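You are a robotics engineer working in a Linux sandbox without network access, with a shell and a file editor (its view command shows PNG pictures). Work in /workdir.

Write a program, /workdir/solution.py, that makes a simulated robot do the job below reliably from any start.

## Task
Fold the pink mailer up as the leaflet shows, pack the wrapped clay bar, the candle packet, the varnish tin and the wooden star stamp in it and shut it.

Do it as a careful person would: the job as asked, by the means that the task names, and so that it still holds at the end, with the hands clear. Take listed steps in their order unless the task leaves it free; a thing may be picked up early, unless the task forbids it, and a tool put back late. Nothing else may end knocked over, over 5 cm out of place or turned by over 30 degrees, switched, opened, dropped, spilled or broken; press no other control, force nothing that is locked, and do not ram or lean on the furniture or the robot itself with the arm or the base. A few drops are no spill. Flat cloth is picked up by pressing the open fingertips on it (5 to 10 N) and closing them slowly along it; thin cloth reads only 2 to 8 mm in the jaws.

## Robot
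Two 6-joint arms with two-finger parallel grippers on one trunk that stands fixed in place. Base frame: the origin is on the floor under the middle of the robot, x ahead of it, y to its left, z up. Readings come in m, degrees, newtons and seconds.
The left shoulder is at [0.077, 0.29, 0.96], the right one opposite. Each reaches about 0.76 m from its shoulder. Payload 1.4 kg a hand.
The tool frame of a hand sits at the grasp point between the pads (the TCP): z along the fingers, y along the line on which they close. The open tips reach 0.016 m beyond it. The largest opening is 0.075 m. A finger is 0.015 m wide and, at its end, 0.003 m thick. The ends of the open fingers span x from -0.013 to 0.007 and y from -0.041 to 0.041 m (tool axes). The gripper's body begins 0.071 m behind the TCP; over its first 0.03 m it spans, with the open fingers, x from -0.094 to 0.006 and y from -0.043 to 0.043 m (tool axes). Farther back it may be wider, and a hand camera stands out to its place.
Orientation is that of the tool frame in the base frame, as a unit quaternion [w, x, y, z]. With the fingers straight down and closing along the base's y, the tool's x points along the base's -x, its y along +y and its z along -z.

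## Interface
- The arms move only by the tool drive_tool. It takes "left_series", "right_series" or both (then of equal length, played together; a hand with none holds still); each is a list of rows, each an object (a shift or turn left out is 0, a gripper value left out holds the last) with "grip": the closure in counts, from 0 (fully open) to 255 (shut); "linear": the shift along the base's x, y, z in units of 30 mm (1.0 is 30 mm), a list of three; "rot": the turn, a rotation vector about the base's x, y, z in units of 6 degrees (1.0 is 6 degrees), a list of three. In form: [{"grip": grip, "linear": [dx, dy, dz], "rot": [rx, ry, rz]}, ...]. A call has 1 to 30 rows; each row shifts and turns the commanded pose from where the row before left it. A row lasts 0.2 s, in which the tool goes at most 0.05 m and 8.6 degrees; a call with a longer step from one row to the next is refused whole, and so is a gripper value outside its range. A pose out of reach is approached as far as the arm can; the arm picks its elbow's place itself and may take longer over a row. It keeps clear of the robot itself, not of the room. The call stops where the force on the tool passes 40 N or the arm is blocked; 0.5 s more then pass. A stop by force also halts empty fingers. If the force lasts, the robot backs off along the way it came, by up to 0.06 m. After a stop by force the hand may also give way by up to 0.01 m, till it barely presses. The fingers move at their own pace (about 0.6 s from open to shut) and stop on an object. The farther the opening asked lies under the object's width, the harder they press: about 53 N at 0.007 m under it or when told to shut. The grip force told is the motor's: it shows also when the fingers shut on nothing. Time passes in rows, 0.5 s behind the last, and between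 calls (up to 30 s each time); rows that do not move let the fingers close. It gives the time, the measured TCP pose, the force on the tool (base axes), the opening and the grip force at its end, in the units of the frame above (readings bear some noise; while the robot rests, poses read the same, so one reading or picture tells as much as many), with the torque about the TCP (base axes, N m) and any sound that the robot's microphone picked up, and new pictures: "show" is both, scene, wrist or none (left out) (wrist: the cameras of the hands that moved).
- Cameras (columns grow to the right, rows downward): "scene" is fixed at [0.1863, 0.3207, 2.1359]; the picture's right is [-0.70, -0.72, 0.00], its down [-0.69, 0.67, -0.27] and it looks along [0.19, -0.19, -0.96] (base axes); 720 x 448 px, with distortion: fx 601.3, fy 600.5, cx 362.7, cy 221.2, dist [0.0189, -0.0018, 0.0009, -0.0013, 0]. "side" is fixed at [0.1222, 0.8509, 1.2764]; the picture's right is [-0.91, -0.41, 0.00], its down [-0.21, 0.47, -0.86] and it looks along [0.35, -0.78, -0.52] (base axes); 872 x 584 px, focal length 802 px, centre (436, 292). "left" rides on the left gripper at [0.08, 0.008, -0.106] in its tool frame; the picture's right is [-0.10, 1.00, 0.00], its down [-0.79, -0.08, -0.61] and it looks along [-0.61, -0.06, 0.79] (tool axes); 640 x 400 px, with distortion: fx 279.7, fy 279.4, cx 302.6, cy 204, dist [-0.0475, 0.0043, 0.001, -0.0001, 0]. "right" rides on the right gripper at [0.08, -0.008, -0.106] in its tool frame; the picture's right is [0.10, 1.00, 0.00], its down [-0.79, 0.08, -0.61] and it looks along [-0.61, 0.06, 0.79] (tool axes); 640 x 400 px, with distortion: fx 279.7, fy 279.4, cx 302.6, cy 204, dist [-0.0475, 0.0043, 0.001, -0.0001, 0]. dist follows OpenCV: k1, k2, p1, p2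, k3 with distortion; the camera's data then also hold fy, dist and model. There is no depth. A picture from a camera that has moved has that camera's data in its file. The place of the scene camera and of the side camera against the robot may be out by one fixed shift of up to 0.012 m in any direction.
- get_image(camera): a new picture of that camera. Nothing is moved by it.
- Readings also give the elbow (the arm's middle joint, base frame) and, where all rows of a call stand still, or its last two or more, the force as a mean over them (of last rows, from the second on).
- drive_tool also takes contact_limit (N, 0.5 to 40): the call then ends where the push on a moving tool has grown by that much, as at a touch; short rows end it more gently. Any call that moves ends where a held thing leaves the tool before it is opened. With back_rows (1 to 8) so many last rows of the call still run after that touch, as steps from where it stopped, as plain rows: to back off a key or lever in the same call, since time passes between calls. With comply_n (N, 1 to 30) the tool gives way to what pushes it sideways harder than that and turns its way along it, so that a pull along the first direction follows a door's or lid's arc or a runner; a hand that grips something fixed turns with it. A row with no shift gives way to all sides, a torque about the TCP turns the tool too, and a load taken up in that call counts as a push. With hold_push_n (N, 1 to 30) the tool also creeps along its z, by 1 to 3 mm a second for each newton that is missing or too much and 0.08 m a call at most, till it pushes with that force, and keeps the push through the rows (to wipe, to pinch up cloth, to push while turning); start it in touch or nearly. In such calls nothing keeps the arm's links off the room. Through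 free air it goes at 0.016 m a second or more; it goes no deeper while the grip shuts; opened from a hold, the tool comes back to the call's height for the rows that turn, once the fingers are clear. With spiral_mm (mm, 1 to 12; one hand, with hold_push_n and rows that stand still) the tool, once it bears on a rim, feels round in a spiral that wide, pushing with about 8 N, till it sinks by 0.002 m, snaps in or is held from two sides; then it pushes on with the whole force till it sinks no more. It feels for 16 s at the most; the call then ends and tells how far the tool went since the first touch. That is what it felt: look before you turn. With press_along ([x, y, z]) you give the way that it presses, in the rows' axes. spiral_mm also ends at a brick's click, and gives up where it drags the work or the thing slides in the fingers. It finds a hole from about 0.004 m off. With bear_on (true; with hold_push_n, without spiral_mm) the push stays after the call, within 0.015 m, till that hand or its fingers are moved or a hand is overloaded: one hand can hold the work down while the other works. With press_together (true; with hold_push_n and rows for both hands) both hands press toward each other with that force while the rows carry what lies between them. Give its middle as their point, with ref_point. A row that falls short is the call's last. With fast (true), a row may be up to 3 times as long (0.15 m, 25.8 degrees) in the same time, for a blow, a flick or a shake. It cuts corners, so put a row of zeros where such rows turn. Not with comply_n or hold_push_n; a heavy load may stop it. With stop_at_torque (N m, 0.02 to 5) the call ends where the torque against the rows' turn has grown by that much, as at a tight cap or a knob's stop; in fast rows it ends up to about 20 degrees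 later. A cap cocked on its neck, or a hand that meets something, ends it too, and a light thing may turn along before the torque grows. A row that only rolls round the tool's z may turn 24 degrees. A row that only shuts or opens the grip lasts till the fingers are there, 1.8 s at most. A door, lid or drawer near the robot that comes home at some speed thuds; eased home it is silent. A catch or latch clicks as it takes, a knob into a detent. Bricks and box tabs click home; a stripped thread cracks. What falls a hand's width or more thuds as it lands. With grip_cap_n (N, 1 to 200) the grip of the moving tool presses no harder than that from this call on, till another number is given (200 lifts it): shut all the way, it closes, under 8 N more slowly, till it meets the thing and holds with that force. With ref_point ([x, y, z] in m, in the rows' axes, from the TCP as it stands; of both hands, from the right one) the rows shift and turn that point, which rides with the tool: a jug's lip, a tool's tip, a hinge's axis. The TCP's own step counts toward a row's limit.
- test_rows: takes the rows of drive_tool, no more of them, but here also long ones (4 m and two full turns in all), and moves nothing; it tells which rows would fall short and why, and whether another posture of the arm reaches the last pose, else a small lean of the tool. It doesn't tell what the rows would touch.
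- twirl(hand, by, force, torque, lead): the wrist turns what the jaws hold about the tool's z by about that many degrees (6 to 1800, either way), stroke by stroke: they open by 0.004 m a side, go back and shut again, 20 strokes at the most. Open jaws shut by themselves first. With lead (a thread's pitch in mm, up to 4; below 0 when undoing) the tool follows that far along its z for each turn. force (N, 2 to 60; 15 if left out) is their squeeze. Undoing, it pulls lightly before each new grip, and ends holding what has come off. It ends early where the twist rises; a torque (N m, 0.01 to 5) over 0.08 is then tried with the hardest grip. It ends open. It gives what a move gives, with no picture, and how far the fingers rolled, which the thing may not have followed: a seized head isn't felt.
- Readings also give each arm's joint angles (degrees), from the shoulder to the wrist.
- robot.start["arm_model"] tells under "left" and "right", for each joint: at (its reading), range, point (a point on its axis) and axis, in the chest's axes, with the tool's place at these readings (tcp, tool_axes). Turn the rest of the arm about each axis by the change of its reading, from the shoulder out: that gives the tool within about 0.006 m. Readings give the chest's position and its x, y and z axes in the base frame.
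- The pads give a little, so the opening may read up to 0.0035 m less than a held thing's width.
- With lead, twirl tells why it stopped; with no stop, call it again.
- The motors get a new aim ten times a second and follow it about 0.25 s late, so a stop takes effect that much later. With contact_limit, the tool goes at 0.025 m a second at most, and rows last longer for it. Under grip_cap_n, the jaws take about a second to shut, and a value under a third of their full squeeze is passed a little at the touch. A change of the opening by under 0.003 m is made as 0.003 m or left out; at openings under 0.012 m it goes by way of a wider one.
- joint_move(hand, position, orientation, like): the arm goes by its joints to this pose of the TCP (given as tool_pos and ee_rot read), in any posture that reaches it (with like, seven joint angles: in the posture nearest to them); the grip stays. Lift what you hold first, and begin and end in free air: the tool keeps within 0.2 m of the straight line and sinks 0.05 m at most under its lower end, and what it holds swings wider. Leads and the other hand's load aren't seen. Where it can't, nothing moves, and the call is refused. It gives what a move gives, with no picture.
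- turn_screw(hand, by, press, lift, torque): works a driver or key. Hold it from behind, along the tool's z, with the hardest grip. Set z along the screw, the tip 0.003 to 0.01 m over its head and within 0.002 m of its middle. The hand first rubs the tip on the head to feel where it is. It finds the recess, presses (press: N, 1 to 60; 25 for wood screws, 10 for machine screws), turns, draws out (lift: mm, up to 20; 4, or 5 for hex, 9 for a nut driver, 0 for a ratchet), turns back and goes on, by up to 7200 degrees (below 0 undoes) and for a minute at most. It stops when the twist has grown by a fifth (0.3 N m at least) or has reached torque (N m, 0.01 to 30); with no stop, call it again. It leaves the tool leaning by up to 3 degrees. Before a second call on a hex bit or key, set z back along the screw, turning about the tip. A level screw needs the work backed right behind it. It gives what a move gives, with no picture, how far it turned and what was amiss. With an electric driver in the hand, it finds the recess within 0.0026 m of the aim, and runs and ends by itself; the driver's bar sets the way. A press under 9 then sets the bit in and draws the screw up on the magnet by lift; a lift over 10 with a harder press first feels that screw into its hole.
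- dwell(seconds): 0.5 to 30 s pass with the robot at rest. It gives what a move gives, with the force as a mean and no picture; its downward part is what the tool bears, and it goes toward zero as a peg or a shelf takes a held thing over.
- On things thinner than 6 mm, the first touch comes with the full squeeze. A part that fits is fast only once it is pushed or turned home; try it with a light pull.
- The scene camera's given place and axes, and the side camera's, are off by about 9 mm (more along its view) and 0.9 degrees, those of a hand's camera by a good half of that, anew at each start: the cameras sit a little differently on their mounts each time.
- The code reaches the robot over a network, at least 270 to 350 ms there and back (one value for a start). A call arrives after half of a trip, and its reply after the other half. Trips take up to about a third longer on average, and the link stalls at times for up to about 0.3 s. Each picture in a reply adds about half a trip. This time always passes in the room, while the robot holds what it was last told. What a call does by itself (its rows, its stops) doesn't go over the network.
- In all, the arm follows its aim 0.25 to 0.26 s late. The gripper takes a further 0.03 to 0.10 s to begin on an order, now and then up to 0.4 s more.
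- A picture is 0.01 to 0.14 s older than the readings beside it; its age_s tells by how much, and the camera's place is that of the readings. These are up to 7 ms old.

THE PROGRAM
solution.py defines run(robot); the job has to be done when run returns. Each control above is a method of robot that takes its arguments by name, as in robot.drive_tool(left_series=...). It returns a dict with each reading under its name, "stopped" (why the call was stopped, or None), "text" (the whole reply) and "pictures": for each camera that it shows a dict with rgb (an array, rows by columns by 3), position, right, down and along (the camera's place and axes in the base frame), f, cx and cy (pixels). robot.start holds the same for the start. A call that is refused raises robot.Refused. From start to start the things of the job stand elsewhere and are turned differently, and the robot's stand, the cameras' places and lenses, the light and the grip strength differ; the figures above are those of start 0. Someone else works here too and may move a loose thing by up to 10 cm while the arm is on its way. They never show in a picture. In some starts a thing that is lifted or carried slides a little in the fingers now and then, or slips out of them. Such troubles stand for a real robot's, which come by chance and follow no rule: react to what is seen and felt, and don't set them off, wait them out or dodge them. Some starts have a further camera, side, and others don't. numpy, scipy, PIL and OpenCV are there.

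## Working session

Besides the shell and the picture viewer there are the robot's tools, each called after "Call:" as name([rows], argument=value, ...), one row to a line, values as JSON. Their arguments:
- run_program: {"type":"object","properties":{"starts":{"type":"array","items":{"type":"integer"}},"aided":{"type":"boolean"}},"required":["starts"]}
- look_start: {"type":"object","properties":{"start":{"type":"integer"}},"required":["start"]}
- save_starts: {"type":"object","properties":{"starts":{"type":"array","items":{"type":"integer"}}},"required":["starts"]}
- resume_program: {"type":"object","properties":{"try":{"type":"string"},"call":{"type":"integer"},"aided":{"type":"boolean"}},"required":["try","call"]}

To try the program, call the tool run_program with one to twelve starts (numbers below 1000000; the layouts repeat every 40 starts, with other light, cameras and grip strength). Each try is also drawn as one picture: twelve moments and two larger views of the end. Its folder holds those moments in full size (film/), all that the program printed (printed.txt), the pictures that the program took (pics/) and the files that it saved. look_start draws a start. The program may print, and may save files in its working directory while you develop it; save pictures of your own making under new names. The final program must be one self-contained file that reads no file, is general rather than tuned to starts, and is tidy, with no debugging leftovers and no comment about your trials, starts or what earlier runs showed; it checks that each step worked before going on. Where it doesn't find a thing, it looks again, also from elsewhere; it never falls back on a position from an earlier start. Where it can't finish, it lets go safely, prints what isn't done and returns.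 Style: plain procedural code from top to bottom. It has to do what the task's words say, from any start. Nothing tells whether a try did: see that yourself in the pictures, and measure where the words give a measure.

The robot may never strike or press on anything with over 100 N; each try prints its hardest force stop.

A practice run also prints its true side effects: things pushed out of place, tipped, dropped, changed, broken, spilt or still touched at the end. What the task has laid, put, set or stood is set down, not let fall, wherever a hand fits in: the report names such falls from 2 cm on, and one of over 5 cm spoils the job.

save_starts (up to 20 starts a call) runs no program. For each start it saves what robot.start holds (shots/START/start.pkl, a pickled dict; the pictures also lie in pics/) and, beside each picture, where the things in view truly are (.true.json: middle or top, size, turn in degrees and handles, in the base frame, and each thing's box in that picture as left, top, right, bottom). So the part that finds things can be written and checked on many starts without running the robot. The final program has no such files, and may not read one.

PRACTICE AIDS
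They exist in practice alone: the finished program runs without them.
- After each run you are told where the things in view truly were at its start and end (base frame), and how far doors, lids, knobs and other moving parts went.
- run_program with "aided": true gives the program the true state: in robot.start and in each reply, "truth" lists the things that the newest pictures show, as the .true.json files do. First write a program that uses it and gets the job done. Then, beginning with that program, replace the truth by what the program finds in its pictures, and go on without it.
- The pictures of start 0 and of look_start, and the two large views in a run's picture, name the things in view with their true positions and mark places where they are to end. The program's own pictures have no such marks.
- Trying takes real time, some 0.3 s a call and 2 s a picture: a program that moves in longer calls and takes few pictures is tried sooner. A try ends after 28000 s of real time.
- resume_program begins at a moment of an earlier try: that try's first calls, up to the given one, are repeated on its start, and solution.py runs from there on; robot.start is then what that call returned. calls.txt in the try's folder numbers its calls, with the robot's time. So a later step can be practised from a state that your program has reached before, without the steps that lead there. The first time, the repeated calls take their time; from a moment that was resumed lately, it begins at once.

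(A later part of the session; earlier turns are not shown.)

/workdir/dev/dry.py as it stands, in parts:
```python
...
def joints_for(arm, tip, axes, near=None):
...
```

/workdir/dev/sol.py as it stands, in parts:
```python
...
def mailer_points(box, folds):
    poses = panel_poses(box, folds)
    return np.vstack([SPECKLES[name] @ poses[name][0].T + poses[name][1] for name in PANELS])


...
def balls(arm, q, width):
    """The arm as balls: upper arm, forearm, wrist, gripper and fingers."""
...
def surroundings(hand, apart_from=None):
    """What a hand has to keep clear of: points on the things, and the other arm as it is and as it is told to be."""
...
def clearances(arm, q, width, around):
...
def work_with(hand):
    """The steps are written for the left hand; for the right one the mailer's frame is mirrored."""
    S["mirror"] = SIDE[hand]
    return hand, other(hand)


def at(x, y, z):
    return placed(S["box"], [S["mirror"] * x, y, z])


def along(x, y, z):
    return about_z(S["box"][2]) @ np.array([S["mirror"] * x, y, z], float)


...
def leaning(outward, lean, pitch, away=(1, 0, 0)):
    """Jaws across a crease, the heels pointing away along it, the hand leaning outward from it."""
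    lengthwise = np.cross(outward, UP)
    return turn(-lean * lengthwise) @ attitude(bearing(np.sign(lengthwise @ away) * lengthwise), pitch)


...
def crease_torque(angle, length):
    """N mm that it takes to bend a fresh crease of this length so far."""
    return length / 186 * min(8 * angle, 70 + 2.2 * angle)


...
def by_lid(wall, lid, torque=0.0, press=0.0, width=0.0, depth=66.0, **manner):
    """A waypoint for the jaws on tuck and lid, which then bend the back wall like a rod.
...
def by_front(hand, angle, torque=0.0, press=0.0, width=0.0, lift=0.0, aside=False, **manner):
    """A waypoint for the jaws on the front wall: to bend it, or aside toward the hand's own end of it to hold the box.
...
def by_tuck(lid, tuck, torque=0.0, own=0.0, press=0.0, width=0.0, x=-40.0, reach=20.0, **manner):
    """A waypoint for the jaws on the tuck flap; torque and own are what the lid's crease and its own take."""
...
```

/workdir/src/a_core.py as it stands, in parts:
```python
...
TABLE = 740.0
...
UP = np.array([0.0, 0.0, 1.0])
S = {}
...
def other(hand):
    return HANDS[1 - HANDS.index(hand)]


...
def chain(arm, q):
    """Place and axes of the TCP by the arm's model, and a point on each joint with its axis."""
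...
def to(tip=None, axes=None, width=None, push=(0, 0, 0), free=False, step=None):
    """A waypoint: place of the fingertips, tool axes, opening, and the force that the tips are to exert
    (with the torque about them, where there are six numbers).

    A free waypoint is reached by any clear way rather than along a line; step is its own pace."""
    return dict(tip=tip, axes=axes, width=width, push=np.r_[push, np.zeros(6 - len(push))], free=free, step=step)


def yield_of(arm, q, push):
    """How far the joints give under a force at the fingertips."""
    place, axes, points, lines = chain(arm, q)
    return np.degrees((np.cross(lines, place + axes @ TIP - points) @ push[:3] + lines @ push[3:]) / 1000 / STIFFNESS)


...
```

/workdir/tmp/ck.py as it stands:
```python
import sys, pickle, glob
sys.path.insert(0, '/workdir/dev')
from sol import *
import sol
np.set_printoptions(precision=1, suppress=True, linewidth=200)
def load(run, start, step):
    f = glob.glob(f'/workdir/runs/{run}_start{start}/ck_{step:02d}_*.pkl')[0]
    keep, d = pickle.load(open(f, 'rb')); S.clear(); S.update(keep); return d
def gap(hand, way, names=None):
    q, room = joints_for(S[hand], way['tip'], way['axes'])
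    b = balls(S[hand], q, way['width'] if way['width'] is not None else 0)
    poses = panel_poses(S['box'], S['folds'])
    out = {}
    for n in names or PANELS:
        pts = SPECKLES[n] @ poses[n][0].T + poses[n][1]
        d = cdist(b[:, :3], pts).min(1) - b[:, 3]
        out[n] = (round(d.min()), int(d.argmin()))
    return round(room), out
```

```bash
cd /workdir && export OMP_NUM_THREADS=1 OPENBLAS_NUM_THREADS=1 && cat > tmp/t1.py <<'EOF'
from ck import *
for st in (64, 69, 42, 43, 49, 52, 57, 58, 67, 72, 74, 78):
    load('089', st, 6)
    hand, helper = work_with(S['first'])
    S['folds'] = dict(front=143., back=30., lid=-8.)
    w = by_lid(39, 19, 0, 1); S[hand]['q'] = S[hand]['aim'] = joints_for(S[hand], w['tip'], w['axes'])[0]; S[hand]['width'] = 0
    w = by_front(helper, 143, crease_torque(143, 186) + 35 * 11, 11)
    q, room = joints_for(S[helper], w['tip'], w['axes'])
    b = balls(S[helper], q, 0)[4:18]
    body = np.minimum(np.maximum(b[:, 0] - 170, b[:, 2] - 925), np.maximum(b[:, 0] - 80, np.abs(b[:, 1]) - 120)) - b[:, 3]
    riv = (cdist(b[:, :3], balls(S[hand], S[hand]['q'], 0)[:, :3]) - b[:, 3:] - balls(S[hand], S[hand]['q'], 0)[:, 3]).min(1)
    card = cdist(b[:, :3], mailer_points(S['box'], S['folds'])).min(1) - b[:, 3]
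    print(st, S['box'], 'edge', S['edge'], 'body', body[2:].min().round(), body[2:].argmin() + 6, 'rival', riv.min().round(), riv.argmin() + 4, 'card', card.min().round(), card.argmin() + 4, 'table', (b[:, 2] - b[:, 3]).min().round() - TABLE, 'yield', yield_of(S[helper], q, w['push']).round())
load('089', 49, 16); work_with('right'); S['box'] = S['station'].copy()
for a in ((-40, 90, -110, 210, 6), (-42, 123, -140, 290, 6), (-42, 123, -100, 270, 4), (-44, 128, -100, 250, 4)):
    w = by_tuck(*a); q = joints_for(S['right'], w['tip'], w['axes'])[0]; y = yield_of(S['right'], q, w['push'])
    print(a, y, np.linalg.norm(chain(S['right'], q + y)[0] - chain(S['right'], q)[0]).round(), S['right']['dead'])
EOF
cd tmp && python3 t1.py
```

```text
64 [346.1 -62.8  -4.4] edge 160.0 body 87.0 7 rival 14.0 17 card 2.0 17 table 51.0 yield [ 0.  3.  1. -4. -5. -0.]
69 [ 365.5   54.2 -176.1] edge 160.0 body 85.0 7 rival 16.0 17 card 4.0 17 table 53.0 yield [ 0.  3.  1. -3. -5. -0.]
42 [442.2 -53.9  -3.4] edge 305.0 body 97.0 7 rival 22.0 17 card 12.0 17 table 61.0 yield [ 0.  3.  1. -2. -6. -0.]
43 [ 401.1   59.2 -177.1] edge 190.0 body 86.0 7 rival 19.0 17 card 7.0 17 table 56.0 yield [ 0.  3.  1. -2. -6. -1.]
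49 [429.3 -76.7  -1.5] edge 220.0 body 93.0 7 rival 24.0 17 card 17.0 17 table 66.0 yield [ 0.  3.  1. -3. -6.  0.]
52 [454.6  55.3 178.4] edge 340.0 body 94.0 7 rival 27.0 17 card 23.0 17 table 72.0 yield [ 0.  4.  2.  0. -6. -0.]
57 [411.2 -62.4  -3.5] edge 195.0 body 87.0 7 rival 21.0 17 card 8.0 17 table 57.0 yield [ 0.  3.  1. -2. -6. -0.]
58 [ 410.3   64.6 -177.5] edge 190.0 body 90.0 7 rival 21.0 17 card 10.0 17 table 58.0 yield [ 0.  3.  1. -2. -6. -0.]
67 [436.3 -69.7  -3.7] edge 235.0 body 99.0 7 rival 22.0 17 card 12.0 17 table 61.0 yield [ 0.  3.  2. -1. -6. -1.]
72 [360.6 -76.9   0.6] edge 165.0 body 86.0 8 rival 17.0 17 card 12.0 17 table 62.0 yield [ 0.  3.  1. -3. -5.  0.]
74 [331.6  61.1 174.2] edge 160.0 body 73.0 8 rival 17.0 17 card 13.0 17 table 63.0 yield [ 0.  3.  1. -2. -6. -0.]
78 [446.2  51.6 178.1] edge 305.0 body 87.0 7 rival 27.0 17 card 23.0 17 table 72.0 yield [ 0.  3.  1. -2. -6.  0.]
(-40, 90, -110, 210, 6) [0.3 2.4 2.1 8.1 0.6 1. ] 70.0 [0.1 1.  0.7 0.8 0.7 0.6]
(-42, 123, -140, 290, 6) [ 0.2  2.6  1.8  9.5 -0.2  1.1] 77.0 [0.1 1.  0.7 0.8 0.7 0.6]
(-42, 123, -100, 270, 4) [0.  1.9 1.2 6.5 0.3 0.5] 52.0 [0.1 1.  0.7 0.8 0.7 0.6]
(-44, 128, -100, 250, 4) [0.1 1.9 1.2 6.6 0.  0.6] 53.0 [0.1 1.  0.7 0.8 0.7 0.6]
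```

```bash
cd /workdir && export OMP_NUM_THREADS=1 OPENBLAS_NUM_THREADS=1 && cat > tmp/t1.py <<'EOF'
from ck import *
def put(h, w):
    q = joints_for(S[h], w['tip'], w['axes'])[0]; S[h]['q'] = q; S[h]['aim'] = q + yield_of(S[h], q, w['push']); S[h]['width'] = w['width'] or 0
for run, st in (('089', 74), ('089', 64)):
  load(run, st, 9)
  hand = other(S['first']); holder = other(hand)
  for x in (384, 399, 410, 425, 450):
    S['box'] = np.array([x, 0, -90.]); work_with(holder)
    axes = leaning(along(-1, 0, 0), 0, 46)
    put(holder, to(at(-90, 7, 4), axes, 0, push=-14 * UP))
    w = by_front(hand, 88, 0, 0, lift=10, aside=True); put(hand, w)
    o = []
    for d in ((0, 0, 0), (0, 0, 14), (0, 0, 55), (0, 0, 100)):
        q = joints_for(S[hand], w['tip'] + d, w['axes'])[0]
        o.append(clearances(S[hand], q, 38, surroundings(hand))[1].round())
    print(st, x, o, 'clamp body', clearances(S[holder], S[holder]['aim'], 0, surroundings(holder))[3].round(), clearances(S[holder], S[holder]['q'], 0, surroundings(holder))[3].round())
EOF
cd tmp && python3 t1.py; cd ..; cat dev/dry.py | head -70
```

```text
74 384 [np.float64(19.0), np.float64(21.0), np.float64(8.0), np.float64(11.0)] clamp body 7.0 46.0
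74 399 [np.float64(21.0), np.float64(21.0), np.float64(10.0), np.float64(12.0)] clamp body 20.0 59.0
74 410 [np.float64(23.0), np.float64(22.0), np.float64(11.0), np.float64(12.0)] clamp body 29.0 65.0
74 425 [np.float64(25.0), np.float64(23.0), np.float64(12.0), np.float64(13.0)] clamp body 42.0 72.0
74 450 [np.float64(26.0), np.float64(24.0), np.float64(15.0), np.float64(15.0)] clamp body 64.0 93.0
64 384 [np.float64(19.0), np.float64(21.0), np.float64(9.0), np.float64(11.0)] clamp body 8.0 46.0
64 399 [np.float64(21.0), np.float64(22.0), np.float64(11.0), np.float64(12.0)] clamp body 21.0 58.0
64 410 [np.float64(23.0), np.float64(23.0), np.float64(12.0), np.float64(13.0)] clamp body 30.0 65.0
64 425 [np.float64(25.0), np.float64(23.0), np.float64(13.0), np.float64(13.0)] clamp body 43.0 72.0
64 450 [np.float64(27.0), np.float64(24.0), np.float64(15.0), np.float64(15.0)] clamp body 65.0 92.0
"""dry run of the whole job on the layouts: perfect robot, true vision; reports setbacks, joint room and gaps"""
import sys, pickle, os, numpy as np, traceback, time, glob, json
os.environ.update(OMP_NUM_THREADS='1', OPENBLAS_NUM_THREADS='1')
G = {'__name__': 'x'}; exec(compile(open('/workdir/dev/sol.py').read(), 'sol.py', 'exec'), G)
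np.set_printoptions(precision=1, suppress=True, linewidth=220)
S, HANDS, Setback = G['S'], G['HANDS'], G['Setback']; worst = {}; D = {}
TN={'clay bar':'wrapped clay bar','candle packet':'candle packet','varnish tin':'varnish tin','star stamp':'wooden star stamp'}
def truth(s):
    T={}
    for f in glob.glob(f'/workdir/shots/{s}/pics/*.true.json'):
        d=json.load(open(f)); d=d if isinstance(d,list) else d.get('things',d)
        for t in d: T[t['name']]=t
    return T
def pose(t): return np.array([t['centre'][0]*1000,t['centre'][1]*1000,t['yaw']])
def mark(k, v, tag=''):
    if v < worst.get(k, (1e9,))[0]: worst[k] = (round(float(v), 1), tag)
def where(n=3):
    return '>'.join([f'{f.name}:{f.lineno}' for f in traceback.extract_stack() if f.filename == 'sol.py' and f.name not in ('move', 'drive', 'send', 'run', 'persist')][-n:])
def local(p): return (np.asarray(p) - [*S['box'][:2], 740]) @ G['about_z'](S['box'][2])
def send(aims, show=None, **options):
    tag = where(2); qs = {h: S[h].get('dry', S[h]['aim']) for h in HANDS}; ws = {h: S[h]['width'] for h in HANDS}
    fix = G['cKDTree'](S['fixtures'])
    items = [n for n in S['items'] if n not in D.get('in', []) and not any(f in where(9) for f in ('park', 'put_in'))]
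    its = G['cKDTree'](np.vstack([G['placed'](S['items'][n], G['SPECKLES'][n]) for n in items] + [np.zeros((1, 3))]))
    for k, poses in enumerate(zip(*aims.values())):
        for h, (p, a, w) in zip(aims, poses):
            qs[h] = G['solve'](S[h], p, a, qs[h])[0]; ws[h] = w; S[h]['dry'] = qs[h]; S[h]['sent'] = (p, a)
            room = np.minimum(qs[h] - S[h]['limits'][:, 0], S[h]['limits'][:, 1] - qs[h])
            if room.min() < 3: mark(f'room {tag}', room.min(), f'{h} J{room.argmin()+1}')
        if k % 2: continue
        b = {h: G['balls'](S[h], qs[h], ws[h]) for h in HANDS}
        g = G['cdist'](b['left'][:, :3], b['right'][:, :3]) - b['left'][:, 3:] - b['right'][:, 3]; i = np.unravel_index(g.argmin(), g.shape)
        if g.min() < 8: mark(f'arms {tag}', g.min(), str(tuple(map(int, i))))
        for h in aims:
            low = b[h][6:][b[h][6:, 2] - b[h][6:, 3] < 925]
            if len(low) and (low[:, 0] - low[:, 3]).min() < 182: mark(f'body {tag}', (low[:, 0] - low[:, 3]).min() - 170, h)
            d = (fix.query(b[h][4:, :3], distance_upper_bound=100)[0] - b[h][4:, 3]).min()
            if d < 12: mark(f'leaflet {tag}', d, h)
            d = (its.query(b[h][4:, :3], distance_upper_bound=100)[0] - b[h][4:, 3]).min()
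            if d < 6: mark(f'items {tag}', d, h)
    D['rows'] += len(next(iter(aims.values()))) + 5
    for h in aims:
        t = G['balls'](S[h], S[h]['q'], S[h]['width'])[:-22]
        if (t[:, 2] - t[:, 3]).min() < 742: mark(f'table {tag}', (t[:, 2] - t[:, 3]).min() - 740, h)
_route = G['find_route']
def find_route(hand, goal, width):
    t = time.time(); r = _route(hand, goal, width)
    if r[1] > 8: mark(f'route {where(4)[:-22]}', -r[1], f'{hand} {time.time() - t:.0f}s')
    return r
_insist = G['insist']
def insist(holds, fault):
    if any(w in fault for w in ('clear way', 'cannot')): _insist(holds, fault)
def survey():
    for hand in HANDS:
        n = 0
        for stance in G['SURVEY']:
            way = G['viewpoint'](hand, G['placed'](S['box'], [0, 40, 0]), *stance)
            if way is not None: n += 1; G['drive'](hand, way)
        if n < 6: mark(f'survey {hand} {where(1)}', n)
        G['stand_aside'](hand)
    S['scene'] = D['view']['pose']
    return [D['view']]
def inspect(hand, *doubtful, stances=None):
    if not any(True for _ in G['overviews'](hand, G['placed'](S['box'], [0, 30, 40]), stances or G['OVERVIEWS'])): raise Setback('no overview')
def glance(hand, way): G['drive'](hand, way); return True
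def look_for(name, views=None):
    if name not in S['items']:
        S['items'][name] = pose(D['T'][TN[name]]) if TN[name] in D['T'] else S['box'] + [0, 400 * (1 if name[0] == 'c' else -1), 0]
def find_blank(): S['box'] = pose(D['T']['pink mailer']); G['find_leaflet'](D['view'], S['box'])
def persist(creases, step, *a):
```

```bash
cd /workdir; ls; wc -l src/*; cat src/a_core.py
```

```text
ckpt
dev
pics
runs
shots
solution.py
src
src_ctx10
src_ctx12
src_ctx5
src_ctx7
start0
tmp
   380 src/a_core.py
   212 src/a_shape.py
   260 src/b_see.py
   104 src/b_things.py
   307 src/c_survey.py
   169 src/c_things.py
   544 src/d_fold.py
   181 src/e_lid.py
   111 src/f_run.py
  2268 total
"""Fold the pink mailer, pack the four things in it and shut it.

Lengths are in millimetres and angles in degrees throughout. The mailer's own frame has its
origin on the table under the middle of its floor, x to its right wall and y to its lid.
"""
import re
from contextlib import suppress
from itertools import chain as chained, islice, product

import cv2
import numpy as np
from scipy.spatial import cKDTree
from scipy.spatial.distance import cdist

HANDS = ("left", "right")
SIDE = {"left": 1, "right": -1}
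TABLE = 740.0
CARD = 3.0
UP = np.array([0.0, 0.0, 1.0])
S = {}


class Setback(Exception):
    """A step has not worked; the text says how."""


def other(hand):
    return HANDS[1 - HANDS.index(hand)]


# ---------------------------------------------------------------- rotations

def turn(vector):
    return cv2.Rodrigues(np.radians(np.asarray(vector, float)))[0]


def turn_of(matrix):
    return np.degrees(cv2.Rodrigues(np.ascontiguousarray(matrix))[0].ravel())


def about_z(angle):
    return turn([0, 0, angle])


def wrap(angle):
    return (angle + 180) % 360 - 180


def unit(v):
    return np.asarray(v, float) / np.linalg.norm(v)


def bearing(v):
    return np.degrees(np.arctan2(v[1], v[0]))


def square_up(matrix):
    u, _, v = np.linalg.svd(matrix)
    return u @ v


def from_quaternion(q):
    sine = np.linalg.norm(q[1:])
    return turn(np.array(q[1:]) / max(sine, 1e-9) * 2 * np.degrees(np.arctan2(sine, q[0])))


def to_quaternion(matrix):
    v = np.radians(turn_of(matrix))
    angle = max(np.linalg.norm(v), 1e-9)
    return [float(np.cos(angle / 2))] + [float(x) for x in v / angle * np.sin(angle / 2)]


def attitude(heading, pitch=0.0, roll=0.0):
    """Fingers down, heels to the heading; pitch swings the tips there, roll swings them to its left."""
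    return about_z(heading) @ turn([roll, 0, 0]) @ turn([0, -pitch, 0]) @ np.diag([-1.0, 1.0, -1.0])


# ---------------------------------------------------------------- the arms

JOINTS = [0, 1, 3, 4, 5, 6]
STIFFNESS = np.array([80.0, 80.0, 80.0, 10.0, 10.0, 10.0])       # N m per radian
DEAD_BAND = np.array([0.25, 1.3, 0.9, 0.9, 0.75, 0.55])          # lag that friction causes
SAG = np.array([0.0, 0.07, 0.1, 0.6, 0.6, 0.0])                  # degrees per N m of weight
LINK_MASS = np.array([1.47, 0.98, 0.47, 0.4, 0.6])
TIP = np.array([0.0, 0.0, 16.0])
OPEN = 75.0
# Calibration: joint offsets, turn and shift of the base, turn and shift of the hand's camera.
CAL_SPREAD = np.array([1.2, 1.2, 0.8, 2.8, 1.2, 4.0, 0.5, 0.8, 1.0, 7, 5, 2, 0.35, 0.35, 0.35, 5, 5, 5])


def read_joints(hand):
    """The joint angles, refined with the finer reading of the tool's pose."""
    reply = S["reply"]
    place = np.array(reply[hand + "_tool_pos"]) * 1000
    q = np.array(reply[hand + "_joint angles"])[JOINTS]
    finer = solve(S[hand], place, from_quaternion(reply[hand + "_ee_rot"]), q)[0]
    return q + np.clip(finer - q, -0.05, 0.05)


def set_up_arms(robot):
    S.clear()
    S.update(robot=robot, reply=robot.start, box=None, folds={}, items={}, fixtures=np.zeros((1, 3)),
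             scene=None, load=None, sightings=[], fingertips={}, heard=[], holder=None)
    chest = np.array(robot.start["chest position"]) * 1000
    for hand in HANDS:
        model = robot.start["arm_model"][hand]
        axis = np.array(model["axis"])[JOINTS]
        S[hand] = arm = dict(
            at=np.array(model["at"])[JOINTS], limits=np.array(model["range"])[JOINTS],
            point=np.array(model["point"])[JOINTS] * 1000 + chest,
            axis=axis / np.linalg.norm(axis, axis=1)[:, None],
            tcp=np.array(model["tcp"]) * 1000 + chest, axes=square_up(np.array(model["tool_axes"]).T),
            cal=np.zeros(18), dead=DEAD_BAND.copy(), bias=np.zeros(6), drag=np.zeros(6),
            push=np.zeros(6), width=OPEN, lags=[])
        arm["q"] = arm["aim"] = read_joints(hand)
        arm["sent"] = chain(arm, arm["q"])[:2]
        lens = robot.start["pictures"][hand]
        place, axes = arm["sent"]
        arm["mount"] = (axes.T @ (np.array(lens["position"]) * 1000 - place),
                        axes.T @ square_up(np.c_[lens["right"], lens["down"], lens["along"]]))


def chain(arm, q):
    """Place and axes of the TCP by the arm's model, and a point on each joint with its axis."""
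    axes, shift = np.eye(3), np.zeros(3)
    points, lines = np.empty((6, 3)), np.empty((6, 3))
    for i in range(6):
        points[i], lines[i] = axes @ arm["point"][i] + shift, axes @ arm["axis"][i]
        axes = axes @ turn(arm["axis"][i] * (q[i] - arm["at"][i]))
        shift = points[i] - axes @ arm["point"][i]
    return axes @ arm["tcp"] + shift, axes @ arm["axes"], points, lines


def solve(arm, place, axes, q):
    """Joint angles near q that put the model's TCP there, and by how much they miss."""
    q = np.array(q, float)
    for _ in range(40):
        p, a, points, lines = chain(arm, q)
        miss = np.r_[place - p, np.radians(turn_of(axes @ a.T)) * 200]
        if np.linalg.norm(miss) < 0.01:
            break
        jacobian = np.vstack([np.cross(lines, p - points).T, lines.T * 200])
        step = jacobian.T @ np.linalg.solve(jacobian @ jacobian.T + 4 * np.eye(6), miss)
        q += np.degrees(step * min(1, 0.3 / np.abs(step).max()))
    return q, np.linalg.norm(miss)


def sag(arm, q):
    _, axes, p, lines = chain(arm, q)
    centres = np.array([(p[1] + p[2]) / 2, (p[2] + p[3]) / 2, (p[3] + p[4]) / 2, p[4], p[5] + 20 * axes[:, 2]])
    torque = np.zeros(6)
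    for j in range(1, 5):
        lever = LINK_MASS[j - 1:] @ (centres[j - 1:] - p[j]) / 1000
        torque[j] = 9.81 * (lever[0] * lines[j, 1] - lever[1] * lines[j, 0])
    return SAG * torque


BASE_PIVOT = np.array([430.0, 0.0, TABLE])


def true_pose(arm, q, cal=None):
    """Where the fingertips truly are at these readings, and the tool's axes."""
    cal = arm["cal"] if cal is None else cal
    place, axes = chain(arm, q + cal[:6] + sag(arm, q))[:2]
    base = turn(cal[6:9])
    return base @ (place + axes @ TIP - BASE_PIVOT) + BASE_PIVOT + cal[9:12], base @ axes


def camera_pose(arm, q, cal=None):
    cal = arm["cal"] if cal is None else cal
    tip, axes = true_pose(arm, q, cal)
    return tip + axes @ (arm["mount"][0] + cal[15:18] - TIP), axes @ turn(cal[12:15]) @ arm["mount"][1]


def joints_for(arm, tip, axes, near=None):
    """The readings at which the fingertips are truly there, and the room left to the joints' ends."""
    cal = arm["cal"]
    base = turn(cal[6:9])
    axes = base.T @ axes
    place = base.T @ (tip - BASE_PIVOT - cal[9:12]) + BASE_PIVOT - axes @ TIP
    if near is None:
        wrist = place - axes @ [44.0, 0.0, 166.0] - arm["point"][0]
        bearing = np.degrees(np.arctan2(wrist[1], wrist[0]))
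        heel = np.degrees(np.arctan2(-axes[1, 0], -axes[0, 0]))
        near = np.array([bearing * arm["axis"][0, 2], 45.0, 95.0, 30.0, 90.0, 0.0])
        near[5] = -wrap(heel - bearing) * arm["axis"][0, 2]
    q, miss = solve(arm, place, axes, near)
    q = q - cal[:6] - sag(arm, q - cal[:6])
    room = np.minimum(q - arm["limits"][:, 0], arm["limits"][:, 1] - q)
    room[2] -= 4
    return q, room.min() if miss < 0.1 else -90.0


def tip_now(hand):
    return true_pose(S[hand], read_joints(hand))


def tip_meant(hand):
    return true_pose(S[hand], S[hand]["q"])


# ---------------------------------------------------------------- moving

def to(tip=None, axes=None, width=None, push=(0, 0, 0), free=False, step=None):
    """A waypoint: place of the fingertips, tool axes, opening, and the force that the tips are to exert
    (with the torque about them, where there are six numbers).

    A free waypoint is reached by any clear way rather than along a line; step is its own pace."""
    return dict(tip=tip, axes=axes, width=width, push=np.r_[push, np.zeros(6 - len(push))], free=free, step=step)


def yield_of(arm, q, push):
    """How far the joints give under a force at the fingertips."""
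    place, axes, points, lines = chain(arm, q)
    return np.degrees((np.cross(lines, place + axes @ TIP - points) @ push[:3] + lines @ push[3:]) / 1000 / STIFFNESS)


def plan_leg(arm, start, goal, count):
    """The rows of one leg: joint angles, force and opening for each."""
    q, push, width = start
    tip, axes = true_pose(arm, q)
    end_tip = tip if goal["tip"] is None else np.asarray(goal["tip"], float)
    end_axes = axes if goal["axes"] is None else goal["axes"]
    width = width if goal["width"] is None else goal["width"]
    swing = turn_of(end_axes @ axes.T)
    rows = []
    for k in np.arange(1, count + 1) / count:
        q, room = joints_for(arm, tip + (end_tip - tip) * k, turn(swing * k) @ axes, q)
        if room < 0:
            raise Setback("a pose that the job needs is out of reach")
        rows.append((q, push + (goal["push"] - push) * k, width))
    return rows


def leg_length(arm, start, goal, step, swing):
    poses = [true_pose(arm, start[0])] + [true_pose(arm, row[0]) for row in plan_leg(arm, start, goal, 3)]
    far = max(np.linalg.norm(b[0] - a[0]) for a, b in zip(poses, poses[1:])) * 3
    wide = max(np.linalg.norm(turn_of(b[1] @ a[1].T)) for a, b in zip(poses, poses[1:])) * 3
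    firm = np.linalg.norm((goal["push"] - start[1])[:3]) / 4
    return int(np.ceil(max(far / (goal["step"] or step), wide / swing, firm, 1) - 1e-6))


def move(left=None, right=None, step=30.0, swing=7.0, rest=0, show=None, **options):
    """Take one or both hands through their waypoints together; step and swing are the pace of a row."""
    ways = {hand: way if isinstance(way, list) else [way]
            for hand, way in zip(HANDS, (left, right)) if way is not None}
    for hand in list(ways):
        if ways[hand][0]["free"]:
            travel(hand, ways[hand][0], show if len(ways[hand]) == 1 else None)
            ways[hand] = ways[hand][1:]
    ways = {hand: way for hand, way in ways.items() if way}
    if not ways:
        return
    plans = {hand: [(S[hand]["q"], S[hand]["push"], S[hand]["width"])] for hand in ways}
    for leg in range(max(map(len, ways.values()))):
        goals = {hand: way[leg] if leg < len(way) else to(push=way[-1]["push"]) for hand, way in ways.items()}
        count = max(leg_length(S[hand], plans[hand][-1], goals[hand], step, swing) for hand in ways)
        for hand in ways:
            plans[hand] += plan_leg(S[hand], plans[hand][-1], goals[hand], count)
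    aims = {hand: [aim_for(S[hand], *row) for row in plan[1:] + plan[-1:] * rest] for hand, plan in plans.items()}
    send(aims, show, **options)


def aim_for(arm, q, push, width):
    """The pose to command so that the soft joints come to q against friction and the force."""
    arm["drag"] = np.clip(arm["drag"] + (q - arm["q"]) / 0.15, -1, 1)
    arm.update(q=q, push=push, width=width)
    aim = q + arm["drag"] * arm["dead"] + arm["bias"] + yield_of(arm, q, push)
    arm["aim"] = np.clip(aim, arm["limits"][:, 0] + 0.5, arm["limits"][:, 1] - 0.5)
    return chain(arm, arm["aim"])[:2] + (width,)


def send(aims, show=None, **options):
    """Command the poses in turn."""
    series, leads_to = {hand: [] for hand in aims}, []
    for k, poses in enumerate(zip(*aims.values())):
        steps = [(place - S[hand]["sent"][0], turn_of(axes @ S[hand]["sent"][1].T))
                 for hand, (place, axes, _) in zip(aims, poses)]
        parts = int(max(max(np.linalg.norm(d) / 49.5, np.linalg.norm(r) / 8.5) for d, r in steps)) + 1
        leads_to += [k] * parts
        for hand, (place, axes, width), (d, r) in zip(aims, poses, steps):
            series[hand] += [dict(linear=(d / parts / 30).tolist(), rot=(r / parts / 6).tolist(),
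                                  grip=int(round(255 * (1 - width / OPEN))))] * parts
            S[hand]["sent"] = (place, axes)
    for first in range(0, len(leads_to), 30):
        extra = dict(show=show) if show and first + 30 >= len(leads_to) else {}
        reply = call("drive_tool", **{hand + "_series": rows[first:first + 30] for hand, rows in series.items()}, **extra, **options)
        lost = re.search(r"row (\d+).*left the tool", reply["text"])
        if lost:
            last = {hand: S[hand]["sent"] + (S[hand]["width"],) for hand in HANDS}
            for hand in HANDS:
                S[hand]["sent"] = chain(S[hand], read_joints(hand))[:2]
            reached = leads_to[min(first + int(lost[1]), len(leads_to) - 1)]
            for hand in set(HANDS) - set(aims):
                send({hand: [last[hand]] * 2})
            return send({hand: poses[reached:] for hand, poses in aims.items()}, show, **options)
        if reply["stopped"] or "out of reach" in reply["text"]:
            for hand in HANDS:
                take_stock(hand)
            raise Setback("a move was cut short: " + str(reply["stopped"] or "out of reach"))


def call(name, **arguments):
    try:
        reply = getattr(S["robot"], name)(**arguments)
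    except S["robot"].Refused as refusal:
        for hand in HANDS:
            take_stock(hand)
        raise Setback("a call was refused: " + str(refusal))
    if "clock" in reply:
        S["reply"] = reply
    S["heard"] += re.findall("click", reply["text"])
    return reply


def drive(hand, way, **pace):
    move(**{hand: way}, **pace)


def opening(hand):
    return S["reply"][hand + "_width"] * 1000


def squeeze(hand):
    return S["reply"][hand + "_grasp_force"]


def astray(hand):
    return tip_now(hand)[0] - tip_meant(hand)[0]


def insist(holds, fault):
    if not holds:
        raise Setback(fault)


def take_stock(hand):
    """After a move that was cut short, go on from where the arm is."""
    arm = S[hand]
    arm.update(q=read_joints(hand), push=np.zeros(6), drag=np.zeros(6))
    arm["sent"] = chain(arm, arm["q"])[:2]


def anchor(hand):
    """Set the commanded pose outright, in free air, so that the rows count from a known place."""
    arm = S[hand]
    place, axes = chain(arm, arm["q"])[:2]
    like = np.insert(arm["q"], 2, 0.0).tolist()
    call("joint_move", hand=hand, position=(place / 1000).tolist(), orientation=to_quaternion(axes), like=like)
    arm.update(sent=(place, axes), aim=arm["q"].copy(), drag=np.zeros(6))


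def learn_friction(hand):
    """Refit each joint's lag from the moves that ended in free air."""
    arm = S[hand]
    arm["lags"].append((arm["drag"].copy(), arm["aim"] - read_joints(hand)))
    drag, lag = (np.array(x) for x in zip(*arm["lags"][-24:]))
    for j in range(6):
        sure = np.abs(drag[:, j]) > 0.99
        rows = np.vstack([np.c_[drag[sure, j], np.ones(sure.sum())], np.eye(2)])
        arm["dead"][j], arm["bias"][j] = np.linalg.lstsq(rows, np.r_[lag[sure, j], DEAD_BAND[j], 0], rcond=None)[0]


def give_of(arm, q):
    """How far the fingertips give way for each newton, as a matrix."""
    place, axes, points, lines = chain(arm, q)
    levers = np.cross(lines, place + axes @ TIP - points)
    return levers.T @ (levers / STIFFNESS[:, None]) / 1000


def force_short(hand):
    """The further force that would bring the fingertips to where they are meant to be."""
    arm = S[hand]
    return np.linalg.solve(give_of(arm, arm["q"]) + 1.5 * np.eye(3), tip_meant(hand)[0] - tip_now(hand)[0])


def strive(hand, way, more):
    """Go to a waypoint with some more force than it asks; gives what to add at the next one, by how far this falls short."""
    drive(hand, dict(way, push=way["push"] + np.r_[more, 0, 0, 0]), step=6, swing=4, rest=2)
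    return more + 0.5 * force_short(hand)
```

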